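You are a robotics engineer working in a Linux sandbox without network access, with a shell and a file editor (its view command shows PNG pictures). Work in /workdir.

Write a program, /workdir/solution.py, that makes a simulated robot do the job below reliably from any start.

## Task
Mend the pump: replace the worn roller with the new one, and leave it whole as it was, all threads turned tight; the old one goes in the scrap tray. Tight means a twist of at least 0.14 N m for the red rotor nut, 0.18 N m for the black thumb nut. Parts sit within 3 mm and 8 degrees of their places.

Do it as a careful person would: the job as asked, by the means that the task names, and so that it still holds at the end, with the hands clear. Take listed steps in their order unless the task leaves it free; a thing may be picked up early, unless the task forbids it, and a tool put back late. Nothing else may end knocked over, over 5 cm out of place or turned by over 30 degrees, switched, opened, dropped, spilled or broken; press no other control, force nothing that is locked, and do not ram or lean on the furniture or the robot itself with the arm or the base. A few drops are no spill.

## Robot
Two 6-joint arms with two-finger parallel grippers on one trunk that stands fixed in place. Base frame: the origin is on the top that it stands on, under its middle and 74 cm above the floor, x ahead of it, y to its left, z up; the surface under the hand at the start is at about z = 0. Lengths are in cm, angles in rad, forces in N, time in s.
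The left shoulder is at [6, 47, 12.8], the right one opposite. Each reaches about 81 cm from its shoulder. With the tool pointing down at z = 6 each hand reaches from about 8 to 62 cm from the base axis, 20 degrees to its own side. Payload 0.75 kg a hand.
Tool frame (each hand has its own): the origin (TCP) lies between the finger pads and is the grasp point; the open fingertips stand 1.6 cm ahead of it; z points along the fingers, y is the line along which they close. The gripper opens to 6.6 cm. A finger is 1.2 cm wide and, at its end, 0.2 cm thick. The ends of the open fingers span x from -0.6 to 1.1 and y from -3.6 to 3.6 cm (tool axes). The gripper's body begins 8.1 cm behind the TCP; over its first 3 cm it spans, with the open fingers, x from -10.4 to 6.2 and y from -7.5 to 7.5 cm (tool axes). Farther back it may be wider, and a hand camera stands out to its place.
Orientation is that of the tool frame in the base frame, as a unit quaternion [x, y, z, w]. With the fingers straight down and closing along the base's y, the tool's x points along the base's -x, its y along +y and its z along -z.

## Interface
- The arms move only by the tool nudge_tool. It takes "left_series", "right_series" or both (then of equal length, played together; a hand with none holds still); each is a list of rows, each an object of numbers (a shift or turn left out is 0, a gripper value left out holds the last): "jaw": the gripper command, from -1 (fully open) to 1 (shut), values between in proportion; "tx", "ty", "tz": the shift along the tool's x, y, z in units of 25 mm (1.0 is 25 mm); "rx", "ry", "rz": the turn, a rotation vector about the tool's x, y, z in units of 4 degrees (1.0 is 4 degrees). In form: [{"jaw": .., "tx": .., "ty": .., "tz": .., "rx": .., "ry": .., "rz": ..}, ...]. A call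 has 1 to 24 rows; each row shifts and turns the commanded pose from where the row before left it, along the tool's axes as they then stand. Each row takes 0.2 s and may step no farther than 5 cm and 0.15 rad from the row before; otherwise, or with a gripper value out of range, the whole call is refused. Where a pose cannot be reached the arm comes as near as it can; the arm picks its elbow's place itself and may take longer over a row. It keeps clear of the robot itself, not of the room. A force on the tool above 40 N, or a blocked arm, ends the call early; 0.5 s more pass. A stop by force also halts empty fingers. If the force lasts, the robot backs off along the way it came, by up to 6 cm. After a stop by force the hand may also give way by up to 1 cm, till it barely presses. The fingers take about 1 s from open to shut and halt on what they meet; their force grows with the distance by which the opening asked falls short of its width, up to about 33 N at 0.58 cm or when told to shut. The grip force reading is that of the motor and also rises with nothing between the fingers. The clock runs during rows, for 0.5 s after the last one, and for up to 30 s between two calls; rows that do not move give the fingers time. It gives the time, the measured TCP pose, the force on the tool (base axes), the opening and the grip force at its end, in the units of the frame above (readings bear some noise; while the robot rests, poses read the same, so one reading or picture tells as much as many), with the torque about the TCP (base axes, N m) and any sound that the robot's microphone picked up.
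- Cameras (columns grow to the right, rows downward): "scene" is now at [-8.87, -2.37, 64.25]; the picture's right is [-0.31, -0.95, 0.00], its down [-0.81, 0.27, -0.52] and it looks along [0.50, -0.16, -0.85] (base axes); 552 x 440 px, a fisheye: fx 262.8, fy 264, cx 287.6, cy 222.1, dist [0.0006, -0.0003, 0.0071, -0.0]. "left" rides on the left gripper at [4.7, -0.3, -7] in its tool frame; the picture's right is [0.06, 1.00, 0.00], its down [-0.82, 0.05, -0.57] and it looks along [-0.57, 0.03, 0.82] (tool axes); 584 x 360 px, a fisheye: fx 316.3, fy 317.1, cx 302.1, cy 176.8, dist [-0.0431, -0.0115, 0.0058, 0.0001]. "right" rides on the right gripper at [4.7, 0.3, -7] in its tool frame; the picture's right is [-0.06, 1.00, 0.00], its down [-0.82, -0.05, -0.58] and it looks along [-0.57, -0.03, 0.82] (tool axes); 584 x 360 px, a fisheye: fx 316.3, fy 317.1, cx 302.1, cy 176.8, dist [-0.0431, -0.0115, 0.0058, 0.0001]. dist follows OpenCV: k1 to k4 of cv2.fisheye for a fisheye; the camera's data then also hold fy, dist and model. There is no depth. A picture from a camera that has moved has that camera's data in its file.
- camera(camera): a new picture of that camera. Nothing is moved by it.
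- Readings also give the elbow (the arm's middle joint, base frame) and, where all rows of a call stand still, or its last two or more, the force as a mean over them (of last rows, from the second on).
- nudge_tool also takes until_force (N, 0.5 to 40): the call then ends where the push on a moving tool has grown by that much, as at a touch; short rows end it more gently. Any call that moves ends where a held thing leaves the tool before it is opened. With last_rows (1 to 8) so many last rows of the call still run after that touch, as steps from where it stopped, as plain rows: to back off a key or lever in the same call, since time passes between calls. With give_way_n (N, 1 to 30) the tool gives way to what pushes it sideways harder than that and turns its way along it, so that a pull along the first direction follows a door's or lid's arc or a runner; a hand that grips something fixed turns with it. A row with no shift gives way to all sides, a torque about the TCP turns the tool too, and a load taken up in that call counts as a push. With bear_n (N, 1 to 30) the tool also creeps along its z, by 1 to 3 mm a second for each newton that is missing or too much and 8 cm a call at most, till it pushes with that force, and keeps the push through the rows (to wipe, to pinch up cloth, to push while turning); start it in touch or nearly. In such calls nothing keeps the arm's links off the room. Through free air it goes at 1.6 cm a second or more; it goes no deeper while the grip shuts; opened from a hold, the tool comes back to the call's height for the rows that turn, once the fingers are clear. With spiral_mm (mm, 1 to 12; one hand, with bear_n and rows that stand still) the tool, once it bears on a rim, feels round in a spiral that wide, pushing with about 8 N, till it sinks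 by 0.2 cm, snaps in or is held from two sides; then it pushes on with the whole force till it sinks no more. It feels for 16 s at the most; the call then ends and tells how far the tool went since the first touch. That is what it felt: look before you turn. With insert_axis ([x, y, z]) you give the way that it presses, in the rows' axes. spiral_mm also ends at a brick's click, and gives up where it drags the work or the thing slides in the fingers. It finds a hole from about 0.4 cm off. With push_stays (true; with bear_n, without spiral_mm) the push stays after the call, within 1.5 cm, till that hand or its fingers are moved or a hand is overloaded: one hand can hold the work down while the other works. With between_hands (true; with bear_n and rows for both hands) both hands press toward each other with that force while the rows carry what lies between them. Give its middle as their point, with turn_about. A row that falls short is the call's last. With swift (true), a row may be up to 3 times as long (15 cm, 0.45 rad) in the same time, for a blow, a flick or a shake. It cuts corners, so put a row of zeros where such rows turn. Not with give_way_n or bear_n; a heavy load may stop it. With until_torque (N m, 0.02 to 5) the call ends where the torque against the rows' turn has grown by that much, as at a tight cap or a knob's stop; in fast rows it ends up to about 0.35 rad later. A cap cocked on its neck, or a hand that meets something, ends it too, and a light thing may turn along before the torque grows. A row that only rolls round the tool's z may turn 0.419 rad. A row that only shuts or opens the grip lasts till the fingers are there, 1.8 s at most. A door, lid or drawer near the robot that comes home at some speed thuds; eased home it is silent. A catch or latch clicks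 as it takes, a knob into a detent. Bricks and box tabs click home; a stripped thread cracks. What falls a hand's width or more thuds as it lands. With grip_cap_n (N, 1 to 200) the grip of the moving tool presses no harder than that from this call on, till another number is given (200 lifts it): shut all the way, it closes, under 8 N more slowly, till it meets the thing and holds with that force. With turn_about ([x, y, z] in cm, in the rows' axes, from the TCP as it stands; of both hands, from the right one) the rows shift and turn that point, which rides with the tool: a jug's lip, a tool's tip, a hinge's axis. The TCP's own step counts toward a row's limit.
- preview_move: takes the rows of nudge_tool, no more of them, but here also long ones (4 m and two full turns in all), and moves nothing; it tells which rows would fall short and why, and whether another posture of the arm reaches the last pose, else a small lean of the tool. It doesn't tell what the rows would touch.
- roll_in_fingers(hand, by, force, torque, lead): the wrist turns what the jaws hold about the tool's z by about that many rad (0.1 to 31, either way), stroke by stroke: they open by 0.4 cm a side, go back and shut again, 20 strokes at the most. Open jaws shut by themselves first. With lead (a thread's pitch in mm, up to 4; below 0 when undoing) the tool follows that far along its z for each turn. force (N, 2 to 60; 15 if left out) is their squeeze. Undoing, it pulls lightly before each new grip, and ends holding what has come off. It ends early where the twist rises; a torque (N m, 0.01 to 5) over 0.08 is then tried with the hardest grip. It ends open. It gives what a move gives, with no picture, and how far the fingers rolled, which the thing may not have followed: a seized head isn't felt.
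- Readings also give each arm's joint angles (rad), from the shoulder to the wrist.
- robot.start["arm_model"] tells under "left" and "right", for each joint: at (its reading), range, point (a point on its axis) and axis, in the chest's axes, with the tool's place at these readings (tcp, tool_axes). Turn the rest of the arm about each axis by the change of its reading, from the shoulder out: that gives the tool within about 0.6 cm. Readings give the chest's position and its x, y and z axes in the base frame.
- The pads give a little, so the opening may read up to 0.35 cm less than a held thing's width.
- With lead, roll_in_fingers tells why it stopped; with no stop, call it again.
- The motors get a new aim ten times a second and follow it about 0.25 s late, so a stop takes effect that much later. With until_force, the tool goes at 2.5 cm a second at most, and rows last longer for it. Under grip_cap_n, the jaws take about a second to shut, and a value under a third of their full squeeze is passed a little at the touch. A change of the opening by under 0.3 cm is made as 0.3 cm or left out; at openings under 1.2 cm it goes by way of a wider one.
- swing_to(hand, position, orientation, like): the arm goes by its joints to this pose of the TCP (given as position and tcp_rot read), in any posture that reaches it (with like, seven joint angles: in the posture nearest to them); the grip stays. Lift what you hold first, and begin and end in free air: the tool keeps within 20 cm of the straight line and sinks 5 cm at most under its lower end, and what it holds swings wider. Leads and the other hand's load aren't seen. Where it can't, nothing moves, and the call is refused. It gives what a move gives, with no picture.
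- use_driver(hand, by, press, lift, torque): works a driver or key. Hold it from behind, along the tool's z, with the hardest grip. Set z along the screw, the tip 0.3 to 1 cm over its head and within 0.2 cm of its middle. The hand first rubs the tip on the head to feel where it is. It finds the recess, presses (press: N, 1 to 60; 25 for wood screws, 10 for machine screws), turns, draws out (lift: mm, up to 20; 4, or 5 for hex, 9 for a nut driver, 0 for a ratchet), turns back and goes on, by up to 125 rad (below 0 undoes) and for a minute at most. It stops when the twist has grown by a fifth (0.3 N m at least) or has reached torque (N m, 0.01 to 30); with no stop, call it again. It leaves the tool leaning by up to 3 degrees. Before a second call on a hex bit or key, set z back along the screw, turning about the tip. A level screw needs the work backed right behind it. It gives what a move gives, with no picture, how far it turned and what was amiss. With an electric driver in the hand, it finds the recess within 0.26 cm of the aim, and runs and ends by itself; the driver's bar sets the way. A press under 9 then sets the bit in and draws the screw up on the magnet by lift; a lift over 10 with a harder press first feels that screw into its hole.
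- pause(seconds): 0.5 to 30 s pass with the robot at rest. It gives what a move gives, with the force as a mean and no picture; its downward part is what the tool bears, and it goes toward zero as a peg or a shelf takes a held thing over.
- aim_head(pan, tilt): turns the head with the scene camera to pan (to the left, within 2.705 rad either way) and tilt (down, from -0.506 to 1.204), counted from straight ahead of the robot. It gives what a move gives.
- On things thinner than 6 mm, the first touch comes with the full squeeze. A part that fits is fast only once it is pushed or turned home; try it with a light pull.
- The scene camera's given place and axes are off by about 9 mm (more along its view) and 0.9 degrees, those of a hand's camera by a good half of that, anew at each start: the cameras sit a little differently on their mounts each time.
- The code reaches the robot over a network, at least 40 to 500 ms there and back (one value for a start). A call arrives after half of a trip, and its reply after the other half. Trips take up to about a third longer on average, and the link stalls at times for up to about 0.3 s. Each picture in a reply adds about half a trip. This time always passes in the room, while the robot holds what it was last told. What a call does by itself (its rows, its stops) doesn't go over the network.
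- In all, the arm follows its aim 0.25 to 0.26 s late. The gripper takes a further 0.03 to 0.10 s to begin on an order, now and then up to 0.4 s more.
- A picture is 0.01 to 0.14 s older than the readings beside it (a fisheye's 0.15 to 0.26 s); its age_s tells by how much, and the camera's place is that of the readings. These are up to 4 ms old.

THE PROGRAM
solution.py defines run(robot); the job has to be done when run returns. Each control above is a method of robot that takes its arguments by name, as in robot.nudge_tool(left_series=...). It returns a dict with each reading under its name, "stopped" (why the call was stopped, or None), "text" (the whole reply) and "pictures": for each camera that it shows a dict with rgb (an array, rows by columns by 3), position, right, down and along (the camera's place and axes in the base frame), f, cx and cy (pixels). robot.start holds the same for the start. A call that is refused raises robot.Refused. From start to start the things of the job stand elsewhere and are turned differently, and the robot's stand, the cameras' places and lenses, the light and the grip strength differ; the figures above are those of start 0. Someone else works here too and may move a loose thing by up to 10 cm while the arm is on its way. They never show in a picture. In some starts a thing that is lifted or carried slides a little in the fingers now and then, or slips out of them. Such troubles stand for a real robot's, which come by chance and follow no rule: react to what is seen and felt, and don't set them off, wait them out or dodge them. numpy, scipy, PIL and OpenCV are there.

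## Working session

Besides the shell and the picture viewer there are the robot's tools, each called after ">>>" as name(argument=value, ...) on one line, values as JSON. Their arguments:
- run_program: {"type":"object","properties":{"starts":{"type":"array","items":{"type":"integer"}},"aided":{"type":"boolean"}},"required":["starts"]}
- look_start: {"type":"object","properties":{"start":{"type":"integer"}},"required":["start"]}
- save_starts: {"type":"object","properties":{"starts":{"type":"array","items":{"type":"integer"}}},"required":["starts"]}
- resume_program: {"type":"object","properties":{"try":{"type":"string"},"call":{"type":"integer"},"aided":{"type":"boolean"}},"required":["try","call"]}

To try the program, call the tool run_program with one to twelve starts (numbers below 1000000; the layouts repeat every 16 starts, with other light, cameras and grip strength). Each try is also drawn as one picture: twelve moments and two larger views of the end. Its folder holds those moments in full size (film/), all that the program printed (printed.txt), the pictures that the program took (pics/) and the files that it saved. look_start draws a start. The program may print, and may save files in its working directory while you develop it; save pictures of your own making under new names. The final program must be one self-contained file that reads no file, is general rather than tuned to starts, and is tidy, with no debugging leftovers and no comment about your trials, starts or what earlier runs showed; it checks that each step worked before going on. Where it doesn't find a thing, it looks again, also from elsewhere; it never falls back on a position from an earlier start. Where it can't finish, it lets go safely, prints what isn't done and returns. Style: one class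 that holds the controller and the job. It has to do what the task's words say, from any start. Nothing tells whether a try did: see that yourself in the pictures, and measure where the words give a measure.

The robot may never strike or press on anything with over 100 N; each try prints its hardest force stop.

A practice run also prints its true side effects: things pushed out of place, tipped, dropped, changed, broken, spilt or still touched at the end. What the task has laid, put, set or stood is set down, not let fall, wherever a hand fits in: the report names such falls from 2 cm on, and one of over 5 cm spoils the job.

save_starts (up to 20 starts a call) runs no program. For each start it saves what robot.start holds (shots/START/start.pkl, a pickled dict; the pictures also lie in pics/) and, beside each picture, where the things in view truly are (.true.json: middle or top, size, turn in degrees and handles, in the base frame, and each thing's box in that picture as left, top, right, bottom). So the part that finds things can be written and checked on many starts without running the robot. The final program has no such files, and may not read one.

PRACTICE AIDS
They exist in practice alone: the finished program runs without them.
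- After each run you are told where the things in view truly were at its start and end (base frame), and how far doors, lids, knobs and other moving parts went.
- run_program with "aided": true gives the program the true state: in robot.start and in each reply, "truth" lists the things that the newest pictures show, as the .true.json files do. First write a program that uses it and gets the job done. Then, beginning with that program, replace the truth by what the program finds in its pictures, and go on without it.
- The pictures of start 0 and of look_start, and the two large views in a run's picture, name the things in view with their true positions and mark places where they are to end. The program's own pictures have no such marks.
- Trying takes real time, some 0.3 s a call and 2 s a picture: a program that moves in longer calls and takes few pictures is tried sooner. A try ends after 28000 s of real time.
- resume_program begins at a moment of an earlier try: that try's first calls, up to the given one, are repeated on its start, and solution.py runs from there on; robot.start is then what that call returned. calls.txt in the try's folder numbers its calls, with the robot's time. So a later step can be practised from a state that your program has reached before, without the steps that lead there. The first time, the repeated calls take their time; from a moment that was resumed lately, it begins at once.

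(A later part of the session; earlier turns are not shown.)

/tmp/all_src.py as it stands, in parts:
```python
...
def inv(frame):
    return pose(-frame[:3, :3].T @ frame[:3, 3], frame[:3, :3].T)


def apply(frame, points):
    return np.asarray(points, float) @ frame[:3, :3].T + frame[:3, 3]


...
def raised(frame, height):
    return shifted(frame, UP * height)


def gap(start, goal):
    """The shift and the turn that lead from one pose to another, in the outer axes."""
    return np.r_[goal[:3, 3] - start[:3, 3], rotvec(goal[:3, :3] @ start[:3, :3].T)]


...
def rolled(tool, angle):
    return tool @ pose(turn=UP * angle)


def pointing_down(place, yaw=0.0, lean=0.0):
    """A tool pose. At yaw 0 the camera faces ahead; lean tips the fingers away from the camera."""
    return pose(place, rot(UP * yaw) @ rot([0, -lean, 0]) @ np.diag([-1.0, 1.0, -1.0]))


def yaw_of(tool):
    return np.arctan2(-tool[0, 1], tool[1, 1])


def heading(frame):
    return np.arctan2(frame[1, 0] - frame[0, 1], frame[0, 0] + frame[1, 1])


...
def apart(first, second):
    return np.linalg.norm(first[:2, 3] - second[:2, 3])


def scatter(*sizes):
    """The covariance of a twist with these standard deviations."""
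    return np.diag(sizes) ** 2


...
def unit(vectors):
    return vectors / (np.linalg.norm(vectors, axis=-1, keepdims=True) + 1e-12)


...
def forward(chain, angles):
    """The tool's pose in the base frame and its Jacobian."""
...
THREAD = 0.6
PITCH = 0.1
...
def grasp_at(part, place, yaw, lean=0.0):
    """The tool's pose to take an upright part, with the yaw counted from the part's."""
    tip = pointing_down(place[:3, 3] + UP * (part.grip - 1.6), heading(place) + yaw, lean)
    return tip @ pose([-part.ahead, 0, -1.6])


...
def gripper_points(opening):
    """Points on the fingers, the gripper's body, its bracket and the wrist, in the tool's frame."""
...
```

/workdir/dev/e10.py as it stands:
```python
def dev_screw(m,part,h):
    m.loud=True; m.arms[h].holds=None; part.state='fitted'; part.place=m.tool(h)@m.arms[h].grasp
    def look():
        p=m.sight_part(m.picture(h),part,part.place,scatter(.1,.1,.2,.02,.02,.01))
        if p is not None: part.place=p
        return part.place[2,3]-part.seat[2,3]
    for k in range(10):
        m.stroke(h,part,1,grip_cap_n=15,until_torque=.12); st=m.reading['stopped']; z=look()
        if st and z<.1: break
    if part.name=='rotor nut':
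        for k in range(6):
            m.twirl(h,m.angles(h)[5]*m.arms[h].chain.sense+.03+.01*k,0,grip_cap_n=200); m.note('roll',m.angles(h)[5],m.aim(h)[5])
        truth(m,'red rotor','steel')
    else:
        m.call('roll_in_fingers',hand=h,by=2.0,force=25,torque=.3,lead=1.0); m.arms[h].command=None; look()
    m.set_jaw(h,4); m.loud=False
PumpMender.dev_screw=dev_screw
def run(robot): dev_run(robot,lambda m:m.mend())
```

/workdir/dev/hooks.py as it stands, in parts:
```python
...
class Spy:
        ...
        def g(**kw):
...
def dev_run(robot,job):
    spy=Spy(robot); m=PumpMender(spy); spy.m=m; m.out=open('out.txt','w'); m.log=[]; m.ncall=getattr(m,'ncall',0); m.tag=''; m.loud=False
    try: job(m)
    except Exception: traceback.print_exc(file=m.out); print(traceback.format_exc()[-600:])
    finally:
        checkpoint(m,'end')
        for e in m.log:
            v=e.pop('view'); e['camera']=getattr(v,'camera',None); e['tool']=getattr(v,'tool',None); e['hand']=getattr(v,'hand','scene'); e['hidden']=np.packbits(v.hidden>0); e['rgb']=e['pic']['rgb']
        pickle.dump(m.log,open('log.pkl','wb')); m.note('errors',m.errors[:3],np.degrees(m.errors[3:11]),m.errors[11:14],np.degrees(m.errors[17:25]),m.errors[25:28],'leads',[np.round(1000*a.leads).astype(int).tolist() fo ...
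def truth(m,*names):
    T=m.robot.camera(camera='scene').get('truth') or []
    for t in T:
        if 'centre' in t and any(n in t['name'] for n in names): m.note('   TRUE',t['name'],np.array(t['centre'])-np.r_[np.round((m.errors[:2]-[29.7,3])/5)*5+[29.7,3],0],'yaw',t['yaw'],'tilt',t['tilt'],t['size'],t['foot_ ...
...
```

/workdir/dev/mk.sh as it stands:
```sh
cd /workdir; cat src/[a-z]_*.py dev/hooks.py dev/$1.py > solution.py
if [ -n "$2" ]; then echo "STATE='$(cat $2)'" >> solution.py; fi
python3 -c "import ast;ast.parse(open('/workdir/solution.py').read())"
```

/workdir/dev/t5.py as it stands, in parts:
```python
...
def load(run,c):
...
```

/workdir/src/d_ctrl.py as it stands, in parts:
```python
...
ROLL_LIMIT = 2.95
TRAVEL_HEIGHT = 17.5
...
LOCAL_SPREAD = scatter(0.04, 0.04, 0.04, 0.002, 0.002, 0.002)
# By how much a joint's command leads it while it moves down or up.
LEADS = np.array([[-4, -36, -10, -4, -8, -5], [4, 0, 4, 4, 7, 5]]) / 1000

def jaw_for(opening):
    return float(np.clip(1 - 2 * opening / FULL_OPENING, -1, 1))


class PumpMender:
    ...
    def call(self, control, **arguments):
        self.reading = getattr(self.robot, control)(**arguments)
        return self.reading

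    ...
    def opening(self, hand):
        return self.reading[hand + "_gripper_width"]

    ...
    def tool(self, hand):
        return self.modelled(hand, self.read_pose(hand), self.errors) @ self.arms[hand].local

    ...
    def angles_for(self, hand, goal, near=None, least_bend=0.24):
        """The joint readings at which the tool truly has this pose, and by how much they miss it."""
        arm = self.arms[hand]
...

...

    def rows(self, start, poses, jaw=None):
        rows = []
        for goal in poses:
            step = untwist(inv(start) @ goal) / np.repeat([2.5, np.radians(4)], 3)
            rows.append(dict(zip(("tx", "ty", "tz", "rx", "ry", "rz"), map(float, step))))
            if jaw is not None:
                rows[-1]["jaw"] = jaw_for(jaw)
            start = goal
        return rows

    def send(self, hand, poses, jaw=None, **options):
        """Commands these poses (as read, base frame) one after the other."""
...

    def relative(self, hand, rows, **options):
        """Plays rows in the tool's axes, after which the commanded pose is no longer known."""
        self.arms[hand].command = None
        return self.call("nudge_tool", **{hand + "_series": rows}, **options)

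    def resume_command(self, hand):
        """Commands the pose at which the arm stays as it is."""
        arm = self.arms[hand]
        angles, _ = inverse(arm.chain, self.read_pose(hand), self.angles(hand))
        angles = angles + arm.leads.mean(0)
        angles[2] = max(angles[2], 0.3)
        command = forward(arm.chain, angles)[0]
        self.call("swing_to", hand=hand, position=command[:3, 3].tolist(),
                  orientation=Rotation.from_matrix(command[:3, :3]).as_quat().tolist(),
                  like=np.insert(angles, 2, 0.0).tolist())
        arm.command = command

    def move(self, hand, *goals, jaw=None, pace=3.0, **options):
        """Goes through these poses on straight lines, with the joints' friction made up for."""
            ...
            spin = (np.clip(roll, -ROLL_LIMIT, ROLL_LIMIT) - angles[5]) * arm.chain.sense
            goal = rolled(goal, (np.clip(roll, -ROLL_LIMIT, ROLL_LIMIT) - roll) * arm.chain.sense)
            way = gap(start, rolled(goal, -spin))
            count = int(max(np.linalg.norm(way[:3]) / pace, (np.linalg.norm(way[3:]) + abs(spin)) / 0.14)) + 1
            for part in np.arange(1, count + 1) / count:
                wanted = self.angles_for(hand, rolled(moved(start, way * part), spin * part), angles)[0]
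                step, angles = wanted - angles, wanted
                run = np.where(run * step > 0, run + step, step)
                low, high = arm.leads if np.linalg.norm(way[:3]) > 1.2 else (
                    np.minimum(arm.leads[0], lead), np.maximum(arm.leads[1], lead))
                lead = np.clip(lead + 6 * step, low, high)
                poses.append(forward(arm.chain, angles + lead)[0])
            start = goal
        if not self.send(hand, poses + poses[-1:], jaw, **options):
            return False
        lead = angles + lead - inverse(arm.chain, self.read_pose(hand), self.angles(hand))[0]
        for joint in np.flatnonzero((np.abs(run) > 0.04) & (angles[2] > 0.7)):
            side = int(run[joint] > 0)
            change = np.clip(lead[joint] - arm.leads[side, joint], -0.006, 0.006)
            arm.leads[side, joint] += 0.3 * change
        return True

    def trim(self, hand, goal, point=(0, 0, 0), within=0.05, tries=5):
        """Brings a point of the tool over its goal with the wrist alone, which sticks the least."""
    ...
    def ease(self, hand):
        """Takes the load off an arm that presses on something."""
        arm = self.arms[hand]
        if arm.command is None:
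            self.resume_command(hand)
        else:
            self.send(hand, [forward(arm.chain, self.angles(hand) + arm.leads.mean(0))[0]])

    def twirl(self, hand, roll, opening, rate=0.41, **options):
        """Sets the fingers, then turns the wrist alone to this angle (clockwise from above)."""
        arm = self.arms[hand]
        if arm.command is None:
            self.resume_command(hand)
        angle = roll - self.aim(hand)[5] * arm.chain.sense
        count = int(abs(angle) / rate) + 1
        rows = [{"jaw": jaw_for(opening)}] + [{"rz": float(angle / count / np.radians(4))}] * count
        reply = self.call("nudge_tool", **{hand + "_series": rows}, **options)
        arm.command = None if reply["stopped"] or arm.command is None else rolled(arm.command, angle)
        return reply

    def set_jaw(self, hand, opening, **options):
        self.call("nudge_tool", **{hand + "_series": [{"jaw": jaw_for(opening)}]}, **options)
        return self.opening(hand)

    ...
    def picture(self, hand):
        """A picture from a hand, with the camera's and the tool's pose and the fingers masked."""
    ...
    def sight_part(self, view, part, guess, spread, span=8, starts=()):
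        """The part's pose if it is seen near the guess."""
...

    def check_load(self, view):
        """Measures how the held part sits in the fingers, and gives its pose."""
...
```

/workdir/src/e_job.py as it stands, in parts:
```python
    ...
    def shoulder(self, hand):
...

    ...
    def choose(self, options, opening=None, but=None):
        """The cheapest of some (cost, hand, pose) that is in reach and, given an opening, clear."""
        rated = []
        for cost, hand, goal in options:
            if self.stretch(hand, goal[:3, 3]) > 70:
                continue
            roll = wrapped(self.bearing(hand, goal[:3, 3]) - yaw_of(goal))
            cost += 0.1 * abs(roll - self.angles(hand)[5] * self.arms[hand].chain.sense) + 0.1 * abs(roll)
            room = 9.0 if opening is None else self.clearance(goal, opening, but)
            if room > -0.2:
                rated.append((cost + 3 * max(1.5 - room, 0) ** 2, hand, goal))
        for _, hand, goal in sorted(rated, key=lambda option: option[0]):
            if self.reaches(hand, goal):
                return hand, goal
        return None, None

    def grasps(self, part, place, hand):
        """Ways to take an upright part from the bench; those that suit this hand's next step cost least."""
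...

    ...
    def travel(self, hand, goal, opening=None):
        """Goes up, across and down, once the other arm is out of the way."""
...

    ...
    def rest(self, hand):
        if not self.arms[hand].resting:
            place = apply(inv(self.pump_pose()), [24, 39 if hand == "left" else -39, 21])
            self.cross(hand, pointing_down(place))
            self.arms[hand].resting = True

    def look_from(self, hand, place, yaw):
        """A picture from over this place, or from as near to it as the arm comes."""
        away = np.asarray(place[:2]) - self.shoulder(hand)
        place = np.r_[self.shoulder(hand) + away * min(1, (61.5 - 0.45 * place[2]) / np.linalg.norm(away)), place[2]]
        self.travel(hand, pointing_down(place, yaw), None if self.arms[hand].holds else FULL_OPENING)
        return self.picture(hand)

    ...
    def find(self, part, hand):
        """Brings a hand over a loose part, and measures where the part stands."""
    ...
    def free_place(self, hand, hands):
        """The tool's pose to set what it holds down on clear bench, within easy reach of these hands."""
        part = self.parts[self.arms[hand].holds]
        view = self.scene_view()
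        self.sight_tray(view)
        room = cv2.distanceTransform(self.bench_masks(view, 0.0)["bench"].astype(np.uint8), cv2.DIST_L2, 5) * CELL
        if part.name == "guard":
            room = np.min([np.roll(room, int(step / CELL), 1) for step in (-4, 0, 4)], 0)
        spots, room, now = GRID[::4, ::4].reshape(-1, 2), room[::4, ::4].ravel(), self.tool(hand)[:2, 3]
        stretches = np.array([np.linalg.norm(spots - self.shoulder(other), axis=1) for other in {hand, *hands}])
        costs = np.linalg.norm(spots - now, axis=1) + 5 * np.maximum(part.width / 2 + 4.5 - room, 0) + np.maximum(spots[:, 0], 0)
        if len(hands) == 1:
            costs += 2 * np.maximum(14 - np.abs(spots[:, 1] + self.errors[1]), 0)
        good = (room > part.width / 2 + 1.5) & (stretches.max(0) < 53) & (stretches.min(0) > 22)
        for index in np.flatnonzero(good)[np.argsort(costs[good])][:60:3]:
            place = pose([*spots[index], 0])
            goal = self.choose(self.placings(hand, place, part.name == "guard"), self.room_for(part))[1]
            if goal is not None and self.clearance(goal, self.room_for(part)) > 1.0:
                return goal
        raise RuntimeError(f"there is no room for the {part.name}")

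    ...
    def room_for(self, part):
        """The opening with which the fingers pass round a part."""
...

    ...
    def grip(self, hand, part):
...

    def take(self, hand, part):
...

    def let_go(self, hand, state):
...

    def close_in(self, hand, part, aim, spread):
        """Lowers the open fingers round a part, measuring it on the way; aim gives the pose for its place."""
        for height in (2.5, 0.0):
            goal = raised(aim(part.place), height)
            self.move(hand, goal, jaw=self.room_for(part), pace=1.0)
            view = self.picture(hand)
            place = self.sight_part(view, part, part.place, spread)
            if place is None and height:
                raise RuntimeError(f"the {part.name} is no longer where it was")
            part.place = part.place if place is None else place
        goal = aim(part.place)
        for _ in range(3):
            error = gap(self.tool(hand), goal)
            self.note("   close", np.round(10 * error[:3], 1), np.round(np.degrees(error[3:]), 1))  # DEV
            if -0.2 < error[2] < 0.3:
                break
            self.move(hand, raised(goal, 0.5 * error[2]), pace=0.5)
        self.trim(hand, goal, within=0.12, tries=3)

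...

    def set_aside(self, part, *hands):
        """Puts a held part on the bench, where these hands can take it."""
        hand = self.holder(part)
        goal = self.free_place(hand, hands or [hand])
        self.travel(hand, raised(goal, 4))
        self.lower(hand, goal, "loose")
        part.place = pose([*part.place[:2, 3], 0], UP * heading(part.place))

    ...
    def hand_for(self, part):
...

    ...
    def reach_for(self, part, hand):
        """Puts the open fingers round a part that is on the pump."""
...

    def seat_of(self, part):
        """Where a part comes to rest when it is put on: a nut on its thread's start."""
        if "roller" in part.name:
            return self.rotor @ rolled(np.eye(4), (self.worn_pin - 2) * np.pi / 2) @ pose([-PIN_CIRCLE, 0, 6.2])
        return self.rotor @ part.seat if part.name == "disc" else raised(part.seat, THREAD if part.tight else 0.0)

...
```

View /workdir/runs/013_start7/film.png

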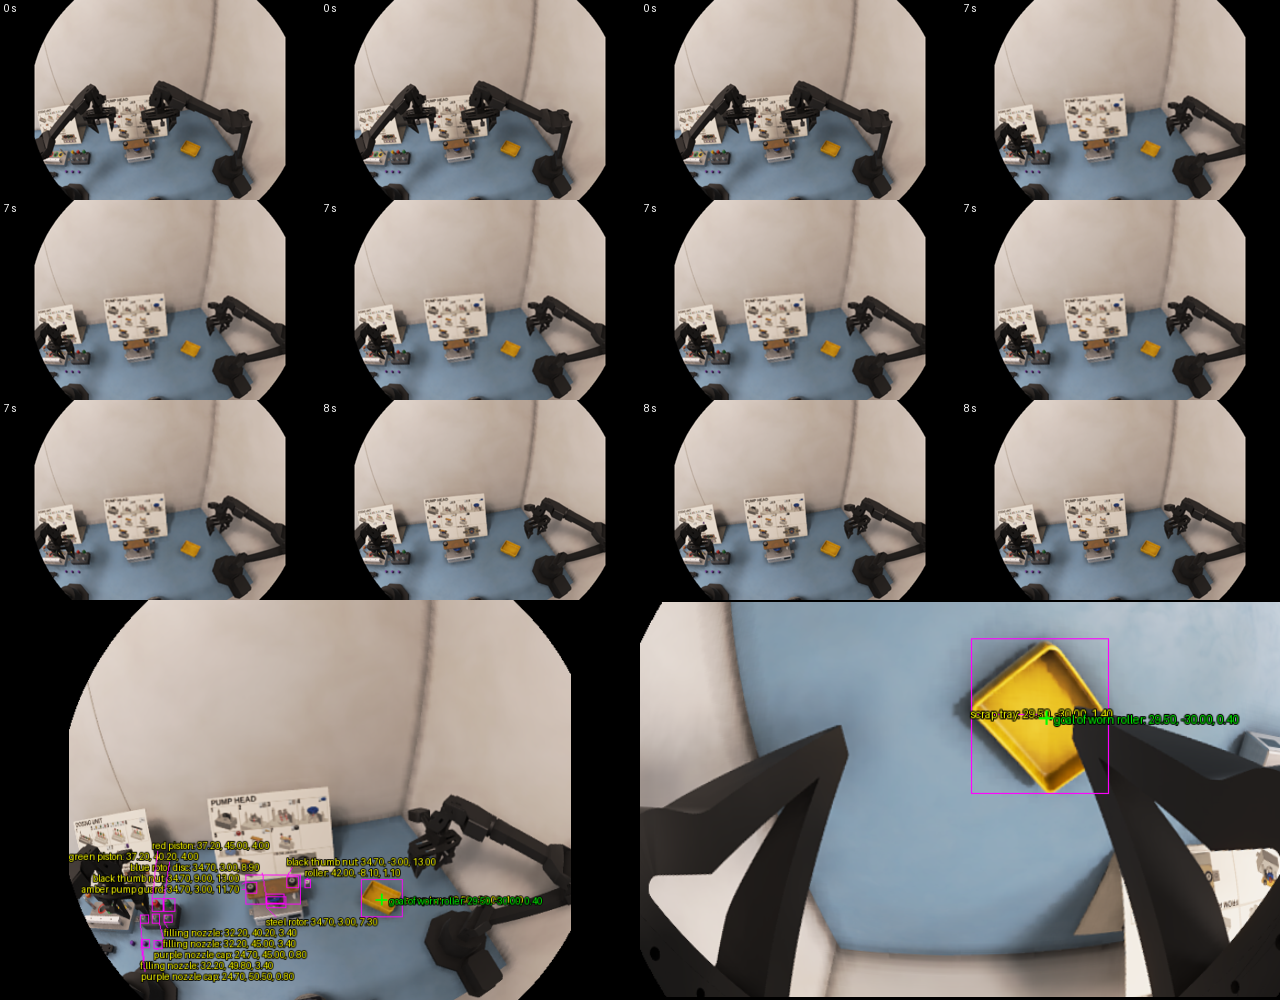

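```bash
cd /workdir; python3 - <<'E'
s=open('src/d_ctrl.py').read()
def rep(a,b,n=1):
    global s
    assert s.count(a)==n,(a,s.count(a)); s=s.replace(a,b)
rep('''# By how much a joint's command leads it while it moves down or up.
LEADS = np.array([[-4, -36, -10, -4, -8, -5], [4, 0, 4, 4, 7, 5]]) / 1000''','''# By how much a joint's command leads it while it moves down or up, with the hand 40 cm out.
LEADS = np.array([[-4, -38, -16, -4, -7, -5], [4, -2, 3, 4, 7, 5]]) / 1000
# Nearer to its shoulder than this, the hand makes the upper arm lean back, where a wall may be.
LEAST_STRETCH = 30.0''')
rep('''    def rows(self, start, poses, jaw=None):''','''    def leads(self, hand, angles):
        """The band of leads within which the joints stick; the shoulder's grows with its load."""
        arm = self.arms[hand]
        return arm.leads * [1, -forward(arm.chain, angles)[1][2, 1] / 40, 1, 1, 1, 1]

    def rows(self, start, poses, jaw=None):''')
rep('''        angles = angles + arm.leads.mean(0)
''','''        angles = angles + self.leads(hand, angles).mean(0)
''')
rep('''                low, high = arm.leads if np.linalg.norm(way[:3]) > 1.2 else (
                    np.minimum(arm.leads[0], lead), np.maximum(arm.leads[1], lead))
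''','''                low, high = self.leads(hand, angles)
                if np.linalg.norm(way[:3]) < 1.2:
                    low, high = np.minimum(low, lead), np.maximum(high, lead)
''')
rep('''np.clip(lead[joint] - arm.leads[side, joint], -0.006, 0.006)''','''np.clip(lead[joint] - self.leads(hand, angles)[side, joint], -0.006, 0.006)''')
rep('''            self.send(hand, [forward(arm.chain, self.angles(hand) + arm.leads.mean(0))[0]])''','''            angles = self.angles(hand)
            self.send(hand, [forward(arm.chain, angles + self.leads(hand, angles).mean(0))[0]])''')
i=s.index('    def twirl('); j=s.index('    def set_jaw(')
s=s[:i]+'''    def roll(self, hand):
        """The wrist's angle, clockwise from above."""
        return self.angles(hand)[5] * self.arms[hand].chain.sense

    def twirl(self, hand, roll, opening, place=None, rate=0.41, **options):
        """Sets the fingers, then turns the wrist alone to this angle.

        The other joints creep meanwhile; given a place, they are made to creep toward it.
        """
        arm = self.arms[hand]
        if arm.command is None:
            self.resume_command(hand)
        angles, aim = self.angles(hand), self.aim(hand)
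        if place is not None:
            wanted = self.angles_for(hand, pointing_down(place, yaw_of(self.tool(hand))))[0]
            low, high = self.leads(hand, angles)
            aim[:5] = (angles + np.clip((low + high) / 2 + 3 * (wanted - angles), low, high))[:5]
        start, angle = forward(arm.chain, aim)[0], roll - aim[5] * arm.chain.sense
        count = int(abs(angle) / rate) + 1
        rows = self.rows(arm.command, [start]) * (place is not None) + [{"jaw": jaw_for(opening)}]
        rows += [{"rz": float(angle / count / np.radians(4))}] * count
        reply = self.call("nudge_tool", **{hand + "_series": rows}, **options)
        arm.command = None if reply["stopped"] or "out of reach" in reply["text"] else rolled(start, angle)
        return reply

'''+s[j:]
i=s.index('    def relative('); j=s.index('    def resume_command(')
s=s[:i]+s[j:]
open('src/d_ctrl.py','w').write(s)

s=open('src/e_job.py').read()
rep('''abs(roll - self.angles(hand)[5] * self.arms[hand].chain.sense)''','''abs(roll - self.roll(hand))''')
rep('''[24, 39 if hand == "left" else -39, 21]''','''[33, 32 if hand == "left" else -32, 25]''')
rep('''        place = np.r_[self.shoulder(hand) + away * min(1, (61.5 - 0.45 * place[2]) / np.linalg.norm(away)), place[2]]
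''','''        stretch = np.clip(np.linalg.norm(away), LEAST_STRETCH, 61.5 - 0.45 * place[2])
        place = np.r_[self.shoulder(hand) + stretch * unit(away), place[2]]
''')
rep('(stretches.min(0) > 22)','(stretches.min(0) > LEAST_STRETCH)')
i=s.index('    def close_in('); j=s.index('    def set_aside(')
s=s[:i]+'''    def settle(self, hand, goal):
        """Makes up for what a move to this pose has missed, first in height and then sideways."""
        for _ in range(2):
            error = gap(self.tool(hand), goal)
            self.note("   close", np.round(10 * error[:3], 1), np.round(np.degrees(error[3:]), 1))  # DEV
            if -0.2 < error[2] < 0.3:
                break
            self.move(hand, raised(goal, 0.5 * error[2]), pace=0.5)
        self.trim(hand, goal, within=0.12, tries=3)

    def pick_up(self, part, hand):
        """Takes a loose part from the bench, with this hand if it can, and tells which hand has it."""
        self.find(part, hand)
        hand, goal = self.choose(self.grasps(part, part.place, hand), self.room_for(part), part)
        if hand is None:
            raise RuntimeError(f"the fingers can't get at the {part.name}")
        yaw, lean = yaw_of(goal) - heading(part.place), np.arcsin(-goal[2, 0]) * -1
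        heights = (2.5, 0.0)
        if apart(self.tool(hand), goal) > 1.5 or np.linalg.norm(gap(self.tool(hand), goal)[3:]) > 0.25:
            heights = (6.0, *heights)
        for height in heights:
            goal = raised(grasp_at(part, part.place, yaw, lean), height)
            if height > 3:
                self.travel(hand, goal, self.room_for(part))
            else:
                self.move(hand, goal, jaw=self.room_for(part), pace=1.0)
            doubt = 1.0 if height > 3 else 0.4
            place = self.sight_part(self.picture(hand), part, part.place, scatter(doubt, doubt, 0.3, 0.008, 0.008, 0.04),
                                    int(24 * doubt))
            if place is None and height:
                raise RuntimeError(f"the {part.name} is no longer where it was")
            part.place = part.place if place is None else place
        self.settle(hand, grasp_at(part, part.place, yaw, lean))
        self.grip(hand, part)
        self.take(hand, part)
        self.move(hand, raised(self.tool(hand), 3), pace=1.5)
        self.check_load(self.picture(hand))
        return hand

    def lower(self, hand, goal, state):
        """Sets what the hand holds down, where the tool has this pose, and draws the hand up."""
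        arm = self.arms[hand]
        place = goal @ arm.grasp
        if not arm.unsure:
            self.check_load(self.picture(hand))
        goal = place @ inv(arm.grasp)
        goal = raised(goal, max(place[2, 3] - apply(goal, gripper_points(self.opening(hand)))[:, 2].min(), 0))
        self.move(hand, raised(goal, 1.2), pace=1.5)
        for depth in (0.25, 0.6):
            self.move(hand, raised(goal, -depth), pace=0.4)
            self.note("   lowered", np.round(10 * gap(goal, self.tool(hand))[:3], 1), self.reading[hand + "_ft_force"])  # DEV
            if self.tool(hand)[2, 3] < goal[2, 3] + 0.15 or self.reading[hand + "_ft_force"][2] > 12:
                break
        self.let_go(hand, state)
        self.move(hand, raised(self.tool(hand), 5), pace=1.5)

'''+s[j:]
rep("np.arcsin(-goal[2, 0]) * -1","np.arcsin(-goal[2, 0])")
i=s.index("        for _ in range(3):\n            error = gap(self.tool(hand), goal)\n            self.note(\"   close\""); j=s.index('    def seat_of(')
s=s[:i]+'''        self.settle(hand, goal)

    def stroke(self, hand, part, way, **options):
        """Winds the open fingers back, grips the nut and turns it by nearly a whole turn."""
        place = np.r_[part.seat[:2, 3], part.place[2, 3] + part.grip]
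        if way * self.roll(hand) > 0.3 - ROLL_LIMIT:
            self.twirl(hand, -way * ROLL_LIMIT, part.width + 1.1, place)
        start = self.roll(hand)
        reply = self.twirl(hand, way * ROLL_LIMIT, 0, place, **options)
        if self.opening(hand) < part.width - 0.5:
            self.set_jaw(hand, self.room_for(part))
            raise RuntimeError(f"the fingers slipped off the {part.name}")
        height = part.place[2, 3] - part.seat[2, 3] - (self.roll(hand) - start) * PITCH / (2 * np.pi)
        part.place = raised(part.seat, np.clip(height, 0, THREAD))
        self.note("   stroke", round(height, 2), "off", np.round(10 * (self.tool(hand)[:3, 3] - place), 1))  # DEV
        return reply

    def take_off(self, part):
        """Takes a part off the pump, unscrewing it if it is a nut."""
        hand = self.hand_for(part)
        self.reach_for(part, hand)
        if part.tight:
            turns = (part.seat[2, 3] + THREAD - part.place[2, 3]) / PITCH
            for _ in range(int(np.clip(np.ceil((turns + 0.3) * np.pi / ROLL_LIMIT), 2, 7))):
                self.stroke(hand, part, -1, grip_cap_n=24)
                if self.aided: truth(self, part.name[-9:])  # DEV
        self.grip(hand, part)
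        self.take(hand, part)
        start, place = self.tool(hand), part.place
        self.move(hand, raised(start, 1.6), pace=0.5)
        if self.check_load(self.picture(hand))[2, 3] < place[2, 3] + 0.5:
            self.let_go(hand, "fitted")
            raise RuntimeError(f"the {part.name} hasn't come off")
        self.move(hand, raised(start, part.entry + 1.2), raised(start, TRAVEL_HEIGHT - start[2, 3]), pace=1.5)

'''+s[j:]
open('src/e_job.py','w').write(s)
s=open('dev/hooks.py').read()
rep("m.loud=False","m.loud=False; m.aided='truth' in robot.start")
open('dev/hooks.py','w').write(s)
s=open('dev/e10.py').read()
s=s.replace("m.angles(h)[5]*m.arms[h].chain.sense","m.roll(h)").replace("z=look()","z=look(); m.aided and truth(m,part.name[-9:])")
open('dev/e10.py','w').write(s)
E
cd dev; python3 - <<'E'
from ov import *
for l in (0.3,-0.2): g=pointing_down([0,0,0],0.7,l); print(l,np.arcsin(-g[2,0]),yaw_of(g))
E
cd ..; sh dev/mk.sh e10
```

```text
0.3 0.3 0.7
-0.2 -0.19999999999999998 0.7
```

>>> run_program(starts=[1,8], aided=true)

```text
start 1: the program ran to its end; ended at 285 s after 132 calls; force stops 2, the hardest at 40 N; side effects: pump cover is still touched; picture: runs/014_start1/film.png
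truly, at the start (base frame, cm): steel rotor middle [29.7, -7.0, 7.3], turned -90.0 degrees; roller middle [8.6, -7.2, 1.1], turned -86.0 degrees; blue rotor disc middle [29.7, -7.0, 8.9], turned -90.0 degrees; amber pump guard middle [29.7, -7.0, 11.7], turned -90.0 degrees; black thumb nut middle [29.7, -1.0, 13.0], turned -90.0 degrees; black thumb nut middle [29.7, -13.0, 13.0], turned -90.0 degrees; worn roller middle [27.8, -7.0, 7.3], turned -90.0 degrees; scrap tray top [31.8, -25.9, 0.4], turned -110.0 degrees; yellow piston middle [32.2, 39.8, 4.0], turned 90.0 degrees; filling nozzle middle [27.2, 39.8, 3.4], turned 90.0 degrees; red piston middle [32.2, 35.0, 4.0], turned 90.0 degrees; filling nozzle middle [27.2, 35.0, 3.4], turned 90.0 degrees; scrap tray middle [31.8, -25.9, 1.4], turned -110.0 degrees; green piston middle [32.2, 30.2, 4.0], turned 90.0 degrees; filling nozzle middle [27.2, 30.2, 3.4], turned 90.0 degrees; purple nozzle cap middle [19.7, 46.0, 0.8], turned 90.0 degrees
truly, at the end (base frame, cm): steel rotor middle [29.7, -7.0, 7.3], turned -90.0 degrees; roller middle [8.6, -7.2, 1.1], turned -86.0 degrees; roller middle [29.7, -8.9, 7.3], turned -90.0 degrees; roller middle [31.6, -7.0, 7.3], turned -90.0 degrees; blue rotor disc middle [29.7, -7.0, 8.9], turned -90.0 degrees; amber pump guard middle [32.0, -32.8, 23.4], turned -180.0 degrees; red rotor nut middle [29.7, -7.0, 10.2], turned -90.0 degrees; black thumb nut middle [17.1, -17.1, 0.9], turned -43.0 degrees; black thumb nut middle [23.0, -22.1, 0.9], turned 27.0 degrees; worn roller middle [27.8, -7.0, 7.3], turned -90.0 degrees; scrap tray top [31.8, -25.9, 0.4], turned -110.0 degrees; green piston middle [32.2, 30.2, 4.0], turned 90.0 degrees; red piston middle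 [32.2, 35.0, 4.0], turned 90.0 degrees; filling nozzle middle [27.2, 30.2, 3.4], turned 90.0 degrees; filling nozzle middle [27.2, 35.0, 3.4], turned 90.0 degrees; yellow piston middle [32.2, 39.8, 4.0], turned 90.0 degrees
take off the guard: the right arm was stopped: stopped in row 10 (right hand): the force on the tool passed its limit at 40 N (the readings are from after the stop); the commanded pose is now the measured one
take off the guard: the right arm was stopped: stopped in row 17 (right hand): the arm was blocked (upper arm on something outside); the commanded pose is now the measured one
take off the guard: the guard doesn't sit in the fingers as it should
take off the guard: the right arm was stopped: stopped in row 16 (right hand): the arm was blocked (upper arm on something outside); the commanded pose is now the measured one
take off the guard: the right arm was stopped: stopped in row 10 (right hand): the force on the tool passed its limit at 40 N (the readings are from after the stop); the commanded pose is now the measured one
Not done: take off the guard; take off the rotor nut; take off the disc; find the worn roller; scrap the worn roller; fit the new roller; fit the disc; fit the rotor nut; fit the guard; fit the right thumb nut; fit the left thumb nut

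start 8: the program ran to its end; ended at 845 s after 435 calls; force stops 1, the hardest at 54 N; side effects: none; picture: runs/014_start8/film.png
truly, at the start (base frame, cm): steel rotor middle [29.7, -2.0, 7.3], turned -90.0 degrees; roller middle [20.7, -26.0, 1.1], turned -84.0 degrees; blue rotor disc middle [29.7, -2.0, 8.9], turned -90.0 degrees; amber pump guard middle [29.7, -2.0, 11.7], turned -90.0 degrees; black thumb nut middle [29.7, 4.0, 13.0], turned -90.0 degrees; black thumb nut middle [29.7, -8.0, 13.0], turned -90.0 degrees; scrap tray top [33.6, -24.8, 0.4], turned -93.0 degrees; scrap tray middle [33.6, -24.8, 1.4], turned -93.0 degrees; leaflet middle [53.6, -2.0, 13.3], turned -90.0 degrees; filling nozzle middle [27.2, 35.2, 3.4], turned 90.0 degrees; green piston middle [32.2, 35.2, 4.0], turned 90.0 degrees; filling nozzle middle [27.2, 40.0, 3.4], turned 90.0 degrees; red piston middle [32.2, 40.0, 4.0], turned 90.0 degrees; grey parts block middle [29.7, 40.0, 1.4], turned -90.0 degrees
truly, at the end (base frame, cm): steel rotor middle [29.7, -2.0, 7.3], turned -94.0 degrees; roller middle [31.6, -2.1, 7.3], turned -94.0 degrees; blue rotor disc middle [29.7, -1.9, 8.9], turned -94.0 degrees; amber pump guard middle [29.7, -2.0, 11.7], turned -91.0 degrees; black thumb nut middle [29.7, 4.0, 13.0], turned 65.0 degrees; black thumb nut middle [29.7, -8.0, 13.0], turned 176.0 degrees; worn roller middle [32.8, -24.9, 1.5], turned -74.0 degrees; scrap tray top [33.6, -24.8, 0.4], turned -93.0 degrees; green piston middle [32.2, 35.2, 4.0], turned 90.0 degrees; filling nozzle middle [27.2, 35.2, 3.4], turned 90.0 degrees; red piston middle [32.2, 40.0, 4.0], turned 90.0 degrees; filling nozzle middle [27.2, 40.0, 3.4], turned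 90.0 degrees; yellow piston middle [32.2, 44.8, 4.0], turned 90.0 degrees; filling nozzle middle [27.2, 44.8, 3.4], turned 90.0 degrees; grey parts block middle [29.7, 40.0, 1.4], turned -90.0 degrees; scrap tray middle [33.6, -24.8, 1.4], turned -93.0 degrees
fit the disc: the disc is no longer where it was
fit the right thumb nut: the fingers slipped off the right thumb nut
fit the left thumb nut: the fingers slipped off the left thumb nut
The pump is mended.
```

```bash
cd /workdir; for r in runs/014*; do echo $r; grep -E '==|!!|Error|Trace' $r/out.txt | cut -c1-150; done
```

```text
runs/014_start1
[0] == find the pump 0 t 0.0
[6] == calibrate the right arm 0 t 7.8
[16] == calibrate the left arm 0 t 23.7
[27] == take off the left thumb nut 0 t 43.7
[66] == take off the right thumb nut 0 t 139.8
[104] == take off the guard 0 t 230.1
[116] !! the right arm was stopped: stopped in row 10 (right hand): the force on the tool passed its limit at 40 N (the readings are from after the st
[116] == take off the guard 1 t 253.4
[119] !! the right arm was stopped: stopped in row 17 (right hand): the arm was blocked (upper arm on something outside); the commanded pose is now th
[119] == take off the guard 2 t 258.9
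[123] !! the guard doesn't sit in the fingers as it should
[123] == take off the guard 3 t 264.2
[125] !! the right arm was stopped: stopped in row 16 (right hand): the arm was blocked (upper arm on something outside); the commanded pose is now th
[125] == take off the guard 4 t 269.3
[130] !! the right arm was stopped: stopped in row 10 (right hand): the force on the tool passed its limit at 40 N (the readings are from after the st
[130] == clear the left hand 0 t 278.7
[130] == clear the right hand 0 t 278.7
runs/014_start8
[0] == find the pump 0 t 0.0
[6] == calibrate the right arm 0 t 8.3
[16] == calibrate the left arm 0 t 24.0
[27] == take off the left thumb nut 0 t 43.2
[63] == take off the right thumb nut 0 t 130.7
[101] == take off the guard 0 t 219.9
[118] == take off the rotor nut 0 t 247.3
[155] == take off the disc 0 t 335.0
[171] == find the worn roller 0 t 361.5
[173] == scrap the worn roller 0 t 364.7
[191] == fit the new roller 0 t 389.0
[218] == fit the disc 0 t 422.0
[222] !! the disc is no longer where it was
[222] == fit the disc 1 t 428.0
[243] == fit the rotor nut 0 t 453.2
[321] == fit the guard 0 t 601.3
[344] == fit the right thumb nut 0 t 634.4
[385] !! the fingers slipped off the right thumb nut
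[385] == fit the right thumb nut 1 t 730.4
[387] == fit the left thumb nut 0 t 732.0
[430] !! the fingers slipped off the left thumb nut
[430] == fit the left thumb nut 1 t 834.0
[433] == clear the left hand 0 t 836.5
[435] == clear the right hand 0 t 844.5
```

```bash
cd /workdir; cat > dev/L.sh <<'E'
#!/bin/sh
# L.sh run from to [width]
sed 's/np.float64//g; s/nudge_tool/N/; s/(the readings are from after the stop)//; s/; the commanded pose is now the measured one//' /workdir/runs/$1*/out.txt | awk -F'[][]' -v a=$2 -v b=$3 '$2>=a && $2<=b' | tr -s ' ' | cut -c1-${4:-200}
E
chmod +x dev/L.sh; dev/L.sh 014_start8 173 322 260 | grep -vE 'learn|local'
```

```text
[173] rotor 0.0 207 0.92 #31
[173] brown [0.06 0.04 0.25 0.04]
[173] CHECKPOINT 07 after call 173
[173] == scrap the worn roller 0 t 364.7
[175] part worn roller [-1.92 -0.01 6.2 ] tilt 0.3 81 0.83 #32
[175] trim right [-3. 0.8 0. ] [ 0.2 0.1 -0.1] [ 0.9 -9.7 6.2 -1.5 -3.5 2.8]
[176] trim right [0.5 0.2 1.5] [ 0.1 -1. -0. ] [ 2.9 -9.7 2.2 0.3 7.8 4.8]
[177] close [-0.6 0.2 1.4] [ 0.1 -0.4 0.2]
[177] trim right [-0.6 0.2 1.4] [ 0.1 -0.4 0.2] [ 4.6 -9.3 7.9 -10.3 -6.1 5.9]
[178] > N right {'grip_cap_n': 200} t 371.3 at [-1.6 -0.05 8.5 ] F [-0.2, -1.2, 5.0] Tz -0.01 w 1.6 33.6 roll 1.066 lead [ 4 -11 7 -3 -4] 
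[180] part worn roller [-1.89 -0.11 7.84] tilt 1.5 44 0.85 #33
[180] grasp [ 2.7 0.2 23.4] [ 1.4 -0.7]
[186] part worn roller [ 3.25 -23.18 6.22] tilt 1.1 45 0.85 #36
[186] grasp [ 2.2 0.1 24.6] [ 0.5 -0.8]
[188] lowered [-0.2 0.6 -1.1] [1.0, 0.6, 11.8]
[191] CHECKPOINT 06 after call 191
[191] == fit the new roller 0 t 389.0
[193] guess new roller [ -9.14 -24.26] right
[195] part new roller [ -8.93 -23.98 0.07] tilt 0.1 92 0.94 #38
[197] part new roller [ -8.98 -23.97 0.12] tilt 0.1 86 0.88 #39
[199] part new roller [ -9. -23.93 0.09] tilt 0.3 87 0.89 #40
[201] part new roller [ -8.97 -23.92 0.02] tilt 0.5 81 0.83 #41
[201] close [ 0.3 0. -1.1] [-0.1 0. -0.1]
[201] trim right [ 0.3 0. -1.1] [-0.1 0. -0.1] [ 2.5 3.5 -2.6 -0.5 1.5 9. ]
[202] > N right {'grip_cap_n': 200} t 403.1 at [ -8.9 -23.77 2.57] F [0.0, -0.1, 6.7] Tz 0.03 w 1.56 33.2 roll 0.126 lead [ 0 0 -3 0 2] 
[204] part new roller [ -8.98 -23.85 3.15] tilt 1.5 44 0.83 #42
[204] grasp [ 2.3 -0. 25.1] [ 1. -0.9]
[206] part new roller [-2.02 -0.08 12.43] tilt 1.0 42 0.81 #43
[206] grasp [ 2.6 0.2 24.1] [ 1.6 -1.2]
[206] rotor 2.5 38 0.79 #43
[208] part new roller [-1.93 -0.04 9.47] tilt 0.5 42 0.79 #44
[208] grasp [ 2.4 0.2 24.5] [ 1.4 -1.2]
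[208] trim right [ 0.4 0.3 -0. ] [ 0.2 -0.5 0. ] [-1.4 -4.9 -6.4 -1.3 3.8 1.5]
[209] trim right [0.2 0.8 1.4] [ 0.3 -0.6 0.1] [-1.4 -6.9 -6.4 -1.3 -0.3 1.5]
[210] trim right [-0. 0.3 3.1] [ 0.2 -0.5 0.1] [ -1.4 -6.9 -11.4 -1.3 5.1 1.5]
[212] part new roller [-1.93 0.02 8.48] tilt 0.6 43 0.8 #45
[212] grasp [ 2.4 0. 24.8] [ 1. -1.5]
[212] put [-0.3 0.2 22.8] tilt 0.6 [2.4, 4.0, 2.9]
[214] part new roller [-1.86 0.1 6.2 ] tilt 0.4 40 0.74 #46
[214] grasp [ 2.3 0.1 24.5] [ 1.5 -1.7]
[214] put [ 0.4 1. -0. ] tilt 0.4 [1.7, 3.6, 17.9]
[218] part new roller [-1.86 0.13 6.37] tilt 1.7 84 0.86 #47
[218] seated [0.4 1.4 1.7]
[218] CHECKPOINT 05 after call 218
[218] == fit the disc 0 t 422.0
[218] guess disc [-21.96 -13.8 ] right
[220] part disc [-21.9 -13.68 0.36] tilt 0.1 46 0.96 #48
[222] part disc [-21.9 -13.68 0.36] tilt 0.1 0 0.0 #49
[222] !! the disc is no longer where it was
[222] == fit the disc 1 t 428.0
[222] guess disc [-21.9 -13.68] right
[224] part disc [-16.66 -7.85 0.37] tilt 0.1 46 0.96 #50
[226] part disc [-16.57 -7.84 0.36] tilt 0.1 46 0.96 #51
[228] part disc [-16.54 -7.83 0.23] tilt 0.2 39 0.81 #52
[230] part disc [-16.56 -7.83 0.14] tilt 0.2 45 0.94 #53
[230] close [-0.5 -0.2 -0.8] [ 0.1 0.1 -0.6]
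[230] trim right [-0.5 -0.2 -0.8] [ 0.1 0.1 -0.6] [-2.6 -3.5 -1.6 1.4 1.3 -0.6]
[231] > N right {'grip_cap_n': 200} t 439.2 at [-16.38 -7.7 1.91] F [-1.7, 2.9, 11.8] Tz 0.01 w 5.43 33.1 roll 0.412 lead [-1 -3 -6 -1 5] 
[233] part disc [-16.52 -7.68 3.12] tilt 0.7 36 0.95 #54
[233] grasp [ 2.8 0.1 17.9] [ 0.3 -0.4]
[235] part disc [-0.04 -0.1 14.27] tilt 1.1 36 0.95 #55
[235] grasp [ 2.8 0.1 18. ] [ 0.3 -0.7]
[235] rotor -4.0 20 0.77 #55
[237] part disc [-0.07 0.05 10.98] tilt 0.4 37 0.97 #56
[237] grasp [ 2.8 0.1 17.9] [-0.1 -0.4]
[237] trim right [ 0.5 0.2 -0. ] [ 0.6 -0.1 -4.5] [ 2.5 -2.1 -8.6 -4. 4.1 7.5]
[239] part disc [-0.07 -0. 8.54] tilt 0.6 35 0.92 #57
[239] grasp [ 2.9 0.1 17.5] [0.3 0.5]
[239] put [-0.7 -0. 0.4] tilt 0.6 [1.4, 2.6, 16.4]
[243] part disc [-0.02 0. 8.67] tilt 0.5 46 0.96 #58
[243] seated [-0.2 0. 1.7]
[243] CHECKPOINT 04 after call 243
[243] == fit the rotor nut 0 t 453.2
[243] guess rotor nut [-12.91 -14.97] right
[247] guess rotor nut [-13.52 -14.76] right
[262] guess rotor nut [-12.92 -14.03] right
[265] part rotor nut [-12.89 -14.9 0.01] tilt 0.0 102 0.98 #67
[267] part rotor nut [-12.96 -14.89 0.04] tilt 0.0 104 1.0 #68
[269] part rotor nut [-12.97 -14.91 0.02] tilt 0.1 97 0.93 #69
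[269] close [-0.4 -1. 0.7] [-0.1 0.1 -0. ]
[269] trim right [-0.4 -1. 0.7] [-0.1 0.1 -0. ] [ 1.4 -1.9 -4.3 -0.9 5.7 5. ]
[270] > N right {'grip_cap_n': 200} t 498.7 at [-12.95 -14.84 2.17] F [0.6, 0.1, 5.3] Tz -0.01 w 2.62 32.5 roll 0.131 lead [ 1 -2 -4 -1 6] 
[272] part rotor nut [-12.98 -14.75 2.88] tilt 0.1 74 0.91 #70
[272] grasp [ 1. -0. 21.4] [-0.1 0.2]
[275] part rotor nut [-0.21 0.04 13.65] tilt 0.5 73 0.9 #71
[275] grasp [ 0.9 0. 21.4] [-0.3 0.1]
[277] part rotor nut [-0.19 0.02 10.82] tilt 0.5 75 0.93 #72
[277] grasp [ 0.9 0.1 21.4] [-0.3 0. ]
[277] trim right [ 0.5 -0.5 0. ] [ 0.3 -0.1 0.1] [-0.4 -7.7 1.4 1.6 -1.5 4.7]
[279] part rotor nut [-0.05 -0.08 9.85] tilt 1.2 74 0.91 #73
[279] grasp [ 1.1 0.1 21.2] [-1.5 -0. ]
[279] put [-0.5 -0.8 -0.5] tilt 1.2 [3.8, 6.3, 15.1]
[280] > N right {'grip_cap_n': 15, 'until_torque': 0.12} t 516.9 at [-0. -0.16 11.92] F [-4.6, -9.6, -6.7] Tz 0.0 w 2.62 17.8 roll 2.934 lead [ 2 -2 1 3 -6] 
[280] stroke 0.44 off [-0. -1.6 -1.6]
[281] part rotor nut [-0.03 -0.09 9.78] tilt 0.7 73 0.91 #74
[282] TRUE red rotor nut [ 0. 0. 10.7] yaw -93.0 tilt 0 [2.8, 2.8, 1.8] [9.8, 11.6]
[283] > N right {} t 522.0 at [ 0.04 0.09 12.07] F [1.2, 3.0, 0.1] Tz 0.01 w 3.84 0.1 roll -2.939 lead [ 1 -18 -13 -5 13] 
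[284] > N right {'grip_cap_n': 15, 'until_torque': 0.12} t 528.0 at [ 0.06 -0.02 11.85] F [4.2, 5.1, -1.2] Tz 0.0 w 2.66 15.2 roll 2.932 lead [ 3 -21 -22 -2 11] 
[284] stroke 0.38 off [ 0.6 -0.2 -1.8]
[285] part rotor nut [-0.06 -0.1 9.66] tilt 0.9 75 0.9 #75
[286] TRUE red rotor nut [ 0. 0. 10.6] yaw -68.0 tilt 0 [2.8, 2.8, 1.8] [9.7, 11.5]
[287] > N right {} t 533.1 at [ 0.06 0.09 12.05] F [0.1, -0.7, -0.7] Tz -0.01 w 3.84 0.0 roll -2.943 lead [ 3 -25 -7 -2 12] 
[288] > N right {'grip_cap_n': 15, 'until_torque': 0.12} t 538.2 at [ 0.01 -0.02 11.85] F [4.3, 4.4, 0.1] Tz 0.0 w 2.7 16.1 roll 2.934 lead [ 3 -20 -21 0 11] 
[288] stroke 0.27 off [ 0.1 -0.2 -0.6]
[289] part rotor nut [-0.06 -0.09 9.57] tilt 0.9 77 0.92 #76
[290] TRUE red rotor nut [ 0. 0. 10.5] yaw -44.0 tilt 0 [2.8, 2.8, 1.8] [9.6, 11.4]
[291] > N right {} t 543.4 at [-0.07 0.09 11.85] F [0.0, -0.8, 0.0] Tz 0.02 w 3.8 0.1 roll -2.943 lead [ 3 -20 -11 -7 14] 
[292] > N right {'grip_cap_n': 15, 'until_torque': 0.12} t 549.9 at [ 0.03 -0.02 11.78] F [2.2, 0.1, -0.7] Tz 0.04 w 2.74 12.7 roll 2.937 lead [ 5 -19 -14 -2 9] 
[292] stroke 0.18 off [ 0.3 -0.2 -0.4]
[293] part rotor nut [-0.03 -0.09 9.5 ] tilt 0.7 76 0.9 #77
[294] TRUE red rotor nut [ 0. 0. 10.4] yaw -22.0 tilt 0 [2.8, 2.8, 1.8] [9.5, 11.3]
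[295] > N right {} t 555.1 at [-0.02 -0.08 11.66] F [-0.6, 0.0, -0.2] Tz -0.05 w 3.84 0.1 roll -2.943 lead [ 3 -19 -24 -2 9] 
[296] > N right {'grip_cap_n': 15, 'until_torque': 0.12} t 559.8 at [ 0.02 -0.03 11.61] F [-2.6, -6.1, 0.1] Tz 0.01 w 2.66 15.9 roll 2.927 lead [ 3 -20 -15 -4 12] 
[296] stroke 0.11 off [ 0.2 -0.3 -1.4]
[297] part rotor nut [-0.03 -0.1 9.42] tilt 0.8 77 0.93 #78
[298] TRUE red rotor nut [ 0. 0. 10.3] yaw -1.0 tilt 0 [2.8, 2.8, 1.8] [9.4, 11.2]
[299] > N right {} t 565.0 at [ 0.12 -0.02 11.71] F [0.6, -0.2, -0.9] Tz 0.0 w 3.84 0.0 roll -2.943 lead [ 5 -20 -19 0 9] 
[300] > N right {'grip_cap_n': 15, 'until_torque': 0.12} t 571.5 at [ 0.06 0. 11.67] F [0.0, -1.3, 0.2] Tz 0.03 w 2.66 13.1 roll 2.93 lead [ 3 -22 -18 -6 9] 
[300] stroke 0.02 off [0.6 0. 0.1]
[301] part rotor nut [-0.04 -0.09 9.31] tilt 1.0 82 0.98 #79
[302] TRUE red rotor nut [ 0. 0. 10.2] yaw 23.0 tilt 0 [2.8, 2.8, 1.8] [9.3, 11.1]
[303] > N right {} t 576.6 at [-0. -0.07 11.37] F [-1.7, -2.8, -1.0] Tz -0.01 w 3.76 0.0 roll -2.941 lead [ 3 -22 -24 -1 16] 
[304] > N right {'grip_cap_n': 15, 'until_torque': 0.12} t 582.2 at [ 0.09 0.09 11.44] F [-4.1, -7.4, -0.4] Tz 0.15 w 2.7 13.1 roll 2.927 lead [ 0 -21 -13 3 16] 
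[304] stroke -0.08 off [ 0.9 0.9 -1.2]
[305] part rotor nut [-0.06 -0.09 9.31] tilt 0.9 79 0.94 #80
[306] TRUE red rotor nut [ 0. 0. 10.2] yaw -125.0 tilt 0 [2.8, 2.8, 1.8] [9.3, 11.1]
[307] > N right {} t 587.3 at [-0.02 0.21 11.48] F [-3.3, -5.4, -3.7] Tz -0.02 w 3.84 0.0 roll -2.946 lead [ 1 -21 -18 -6 16] 
[308] > N right {'grip_cap_n': 15, 'until_torque': 0.12} t 589.5 at [ 0.46 0.22 11.57] F [2.4, 4.7, 0.0] Tz -0.25 w 2.62 14.9 roll -2.73 lead [ 8 -21 -17 2 22] stopped in row 4 (right hand): the torque grew by the amount asked
[308] stroke 0.01 off [4.6 2.2 0.1]
[309] part rotor nut [-0.06 -0.08 9.3 ] tilt 1.0 79 0.94 #81
[310] TRUE red rotor nut [ 0. 0. 10.2] yaw -123.0 tilt 0 [2.8, 2.8, 1.8] [9.3, 11.1]
[312] > N right {'grip_cap_n': 200} t 592.4 at [ 0.46 0.24 11.57] F [0.3, -2.8, -4.6] Tz 0.29 w 2.55 32.2 roll -2.721 lead [ 3 -22 -15 -1 10] 
[312] roll -2.721 -2.69999559988608
[313] > N right {'grip_cap_n': 200} t 593.6 at [ 0.47 0.23 11.58] F [-0.5, -3.8, -4.0] Tz 0.24 w 2.55 32.4 roll -2.704 lead [ 3 -22 -14 1 10] 
[313] roll -2.704 -2.680996227648919
[314] > N right {'grip_cap_n': 200} t 594.7 at [ 0.51 0.23 11.58] F [2.0, 0.0, -2.7] Tz 0.13 w 2.51 31.0 roll -2.67 lead [ 3 -22 -14 1 10] 
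[314] roll -2.67 -2.653994895812527
[315] > N right {'grip_cap_n': 200} t 595.9 at [ 0.58 0.23 11.59] F [2.8, 2.2, -1.4] Tz 0.05 w 2.47 28.8 roll -2.62 lead [ 3 -24 -14 3 10] 
[315] roll -2.62 -2.6099921471893643
[316] > N right {'grip_cap_n': 200} t 597.0 at [ 0.68 0.22 11.6 ] F [3.2, 2.6, -1.4] Tz 0.15 w 2.39 27.4 roll -2.562 lead [ 3 -24 -12 6 12] 
[316] roll -2.562 -2.5499900846481434
[317] > N right {'grip_cap_n': 200} t 598.2 at [ 0.73 0.22 11.57] F [2.8, 0.2, -4.0] Tz 0.29 w 2.39 26.5 roll -2.506 lead [ 5 -24 -12 6 12] 
[317] roll -2.506 -2.4819897958518973
[318] TRUE steel rotor [0. 0. 7.3] yaw -94.0 tilt 0 [5.6, 5.6, 3.7] [5.4, 9.1]
[318] TRUE red rotor nut [ 0. 0. 10.2] yaw -125.0 tilt 0 [2.8, 2.8, 1.8] [9.3, 11.1]
[319] > N right {} t 599.7 at [ 0.53 0.2 11.64] F [-2.2, -4.7, -2.5] Tz 0.01 w 3.99 0.2 roll -2.482 lead [ 2 -22 -12 4 6] 
[321] part rotor nut [-0.03 -0.07 9.34] tilt 0.8 104 1.0 #82
[321] seated [-0.3 -0.7 0.4]
[321] CHECKPOINT 03 after call 321
[321] == fit the guard 0 t 601.3
[321] guess guard [-31.96 -16.01] right
```

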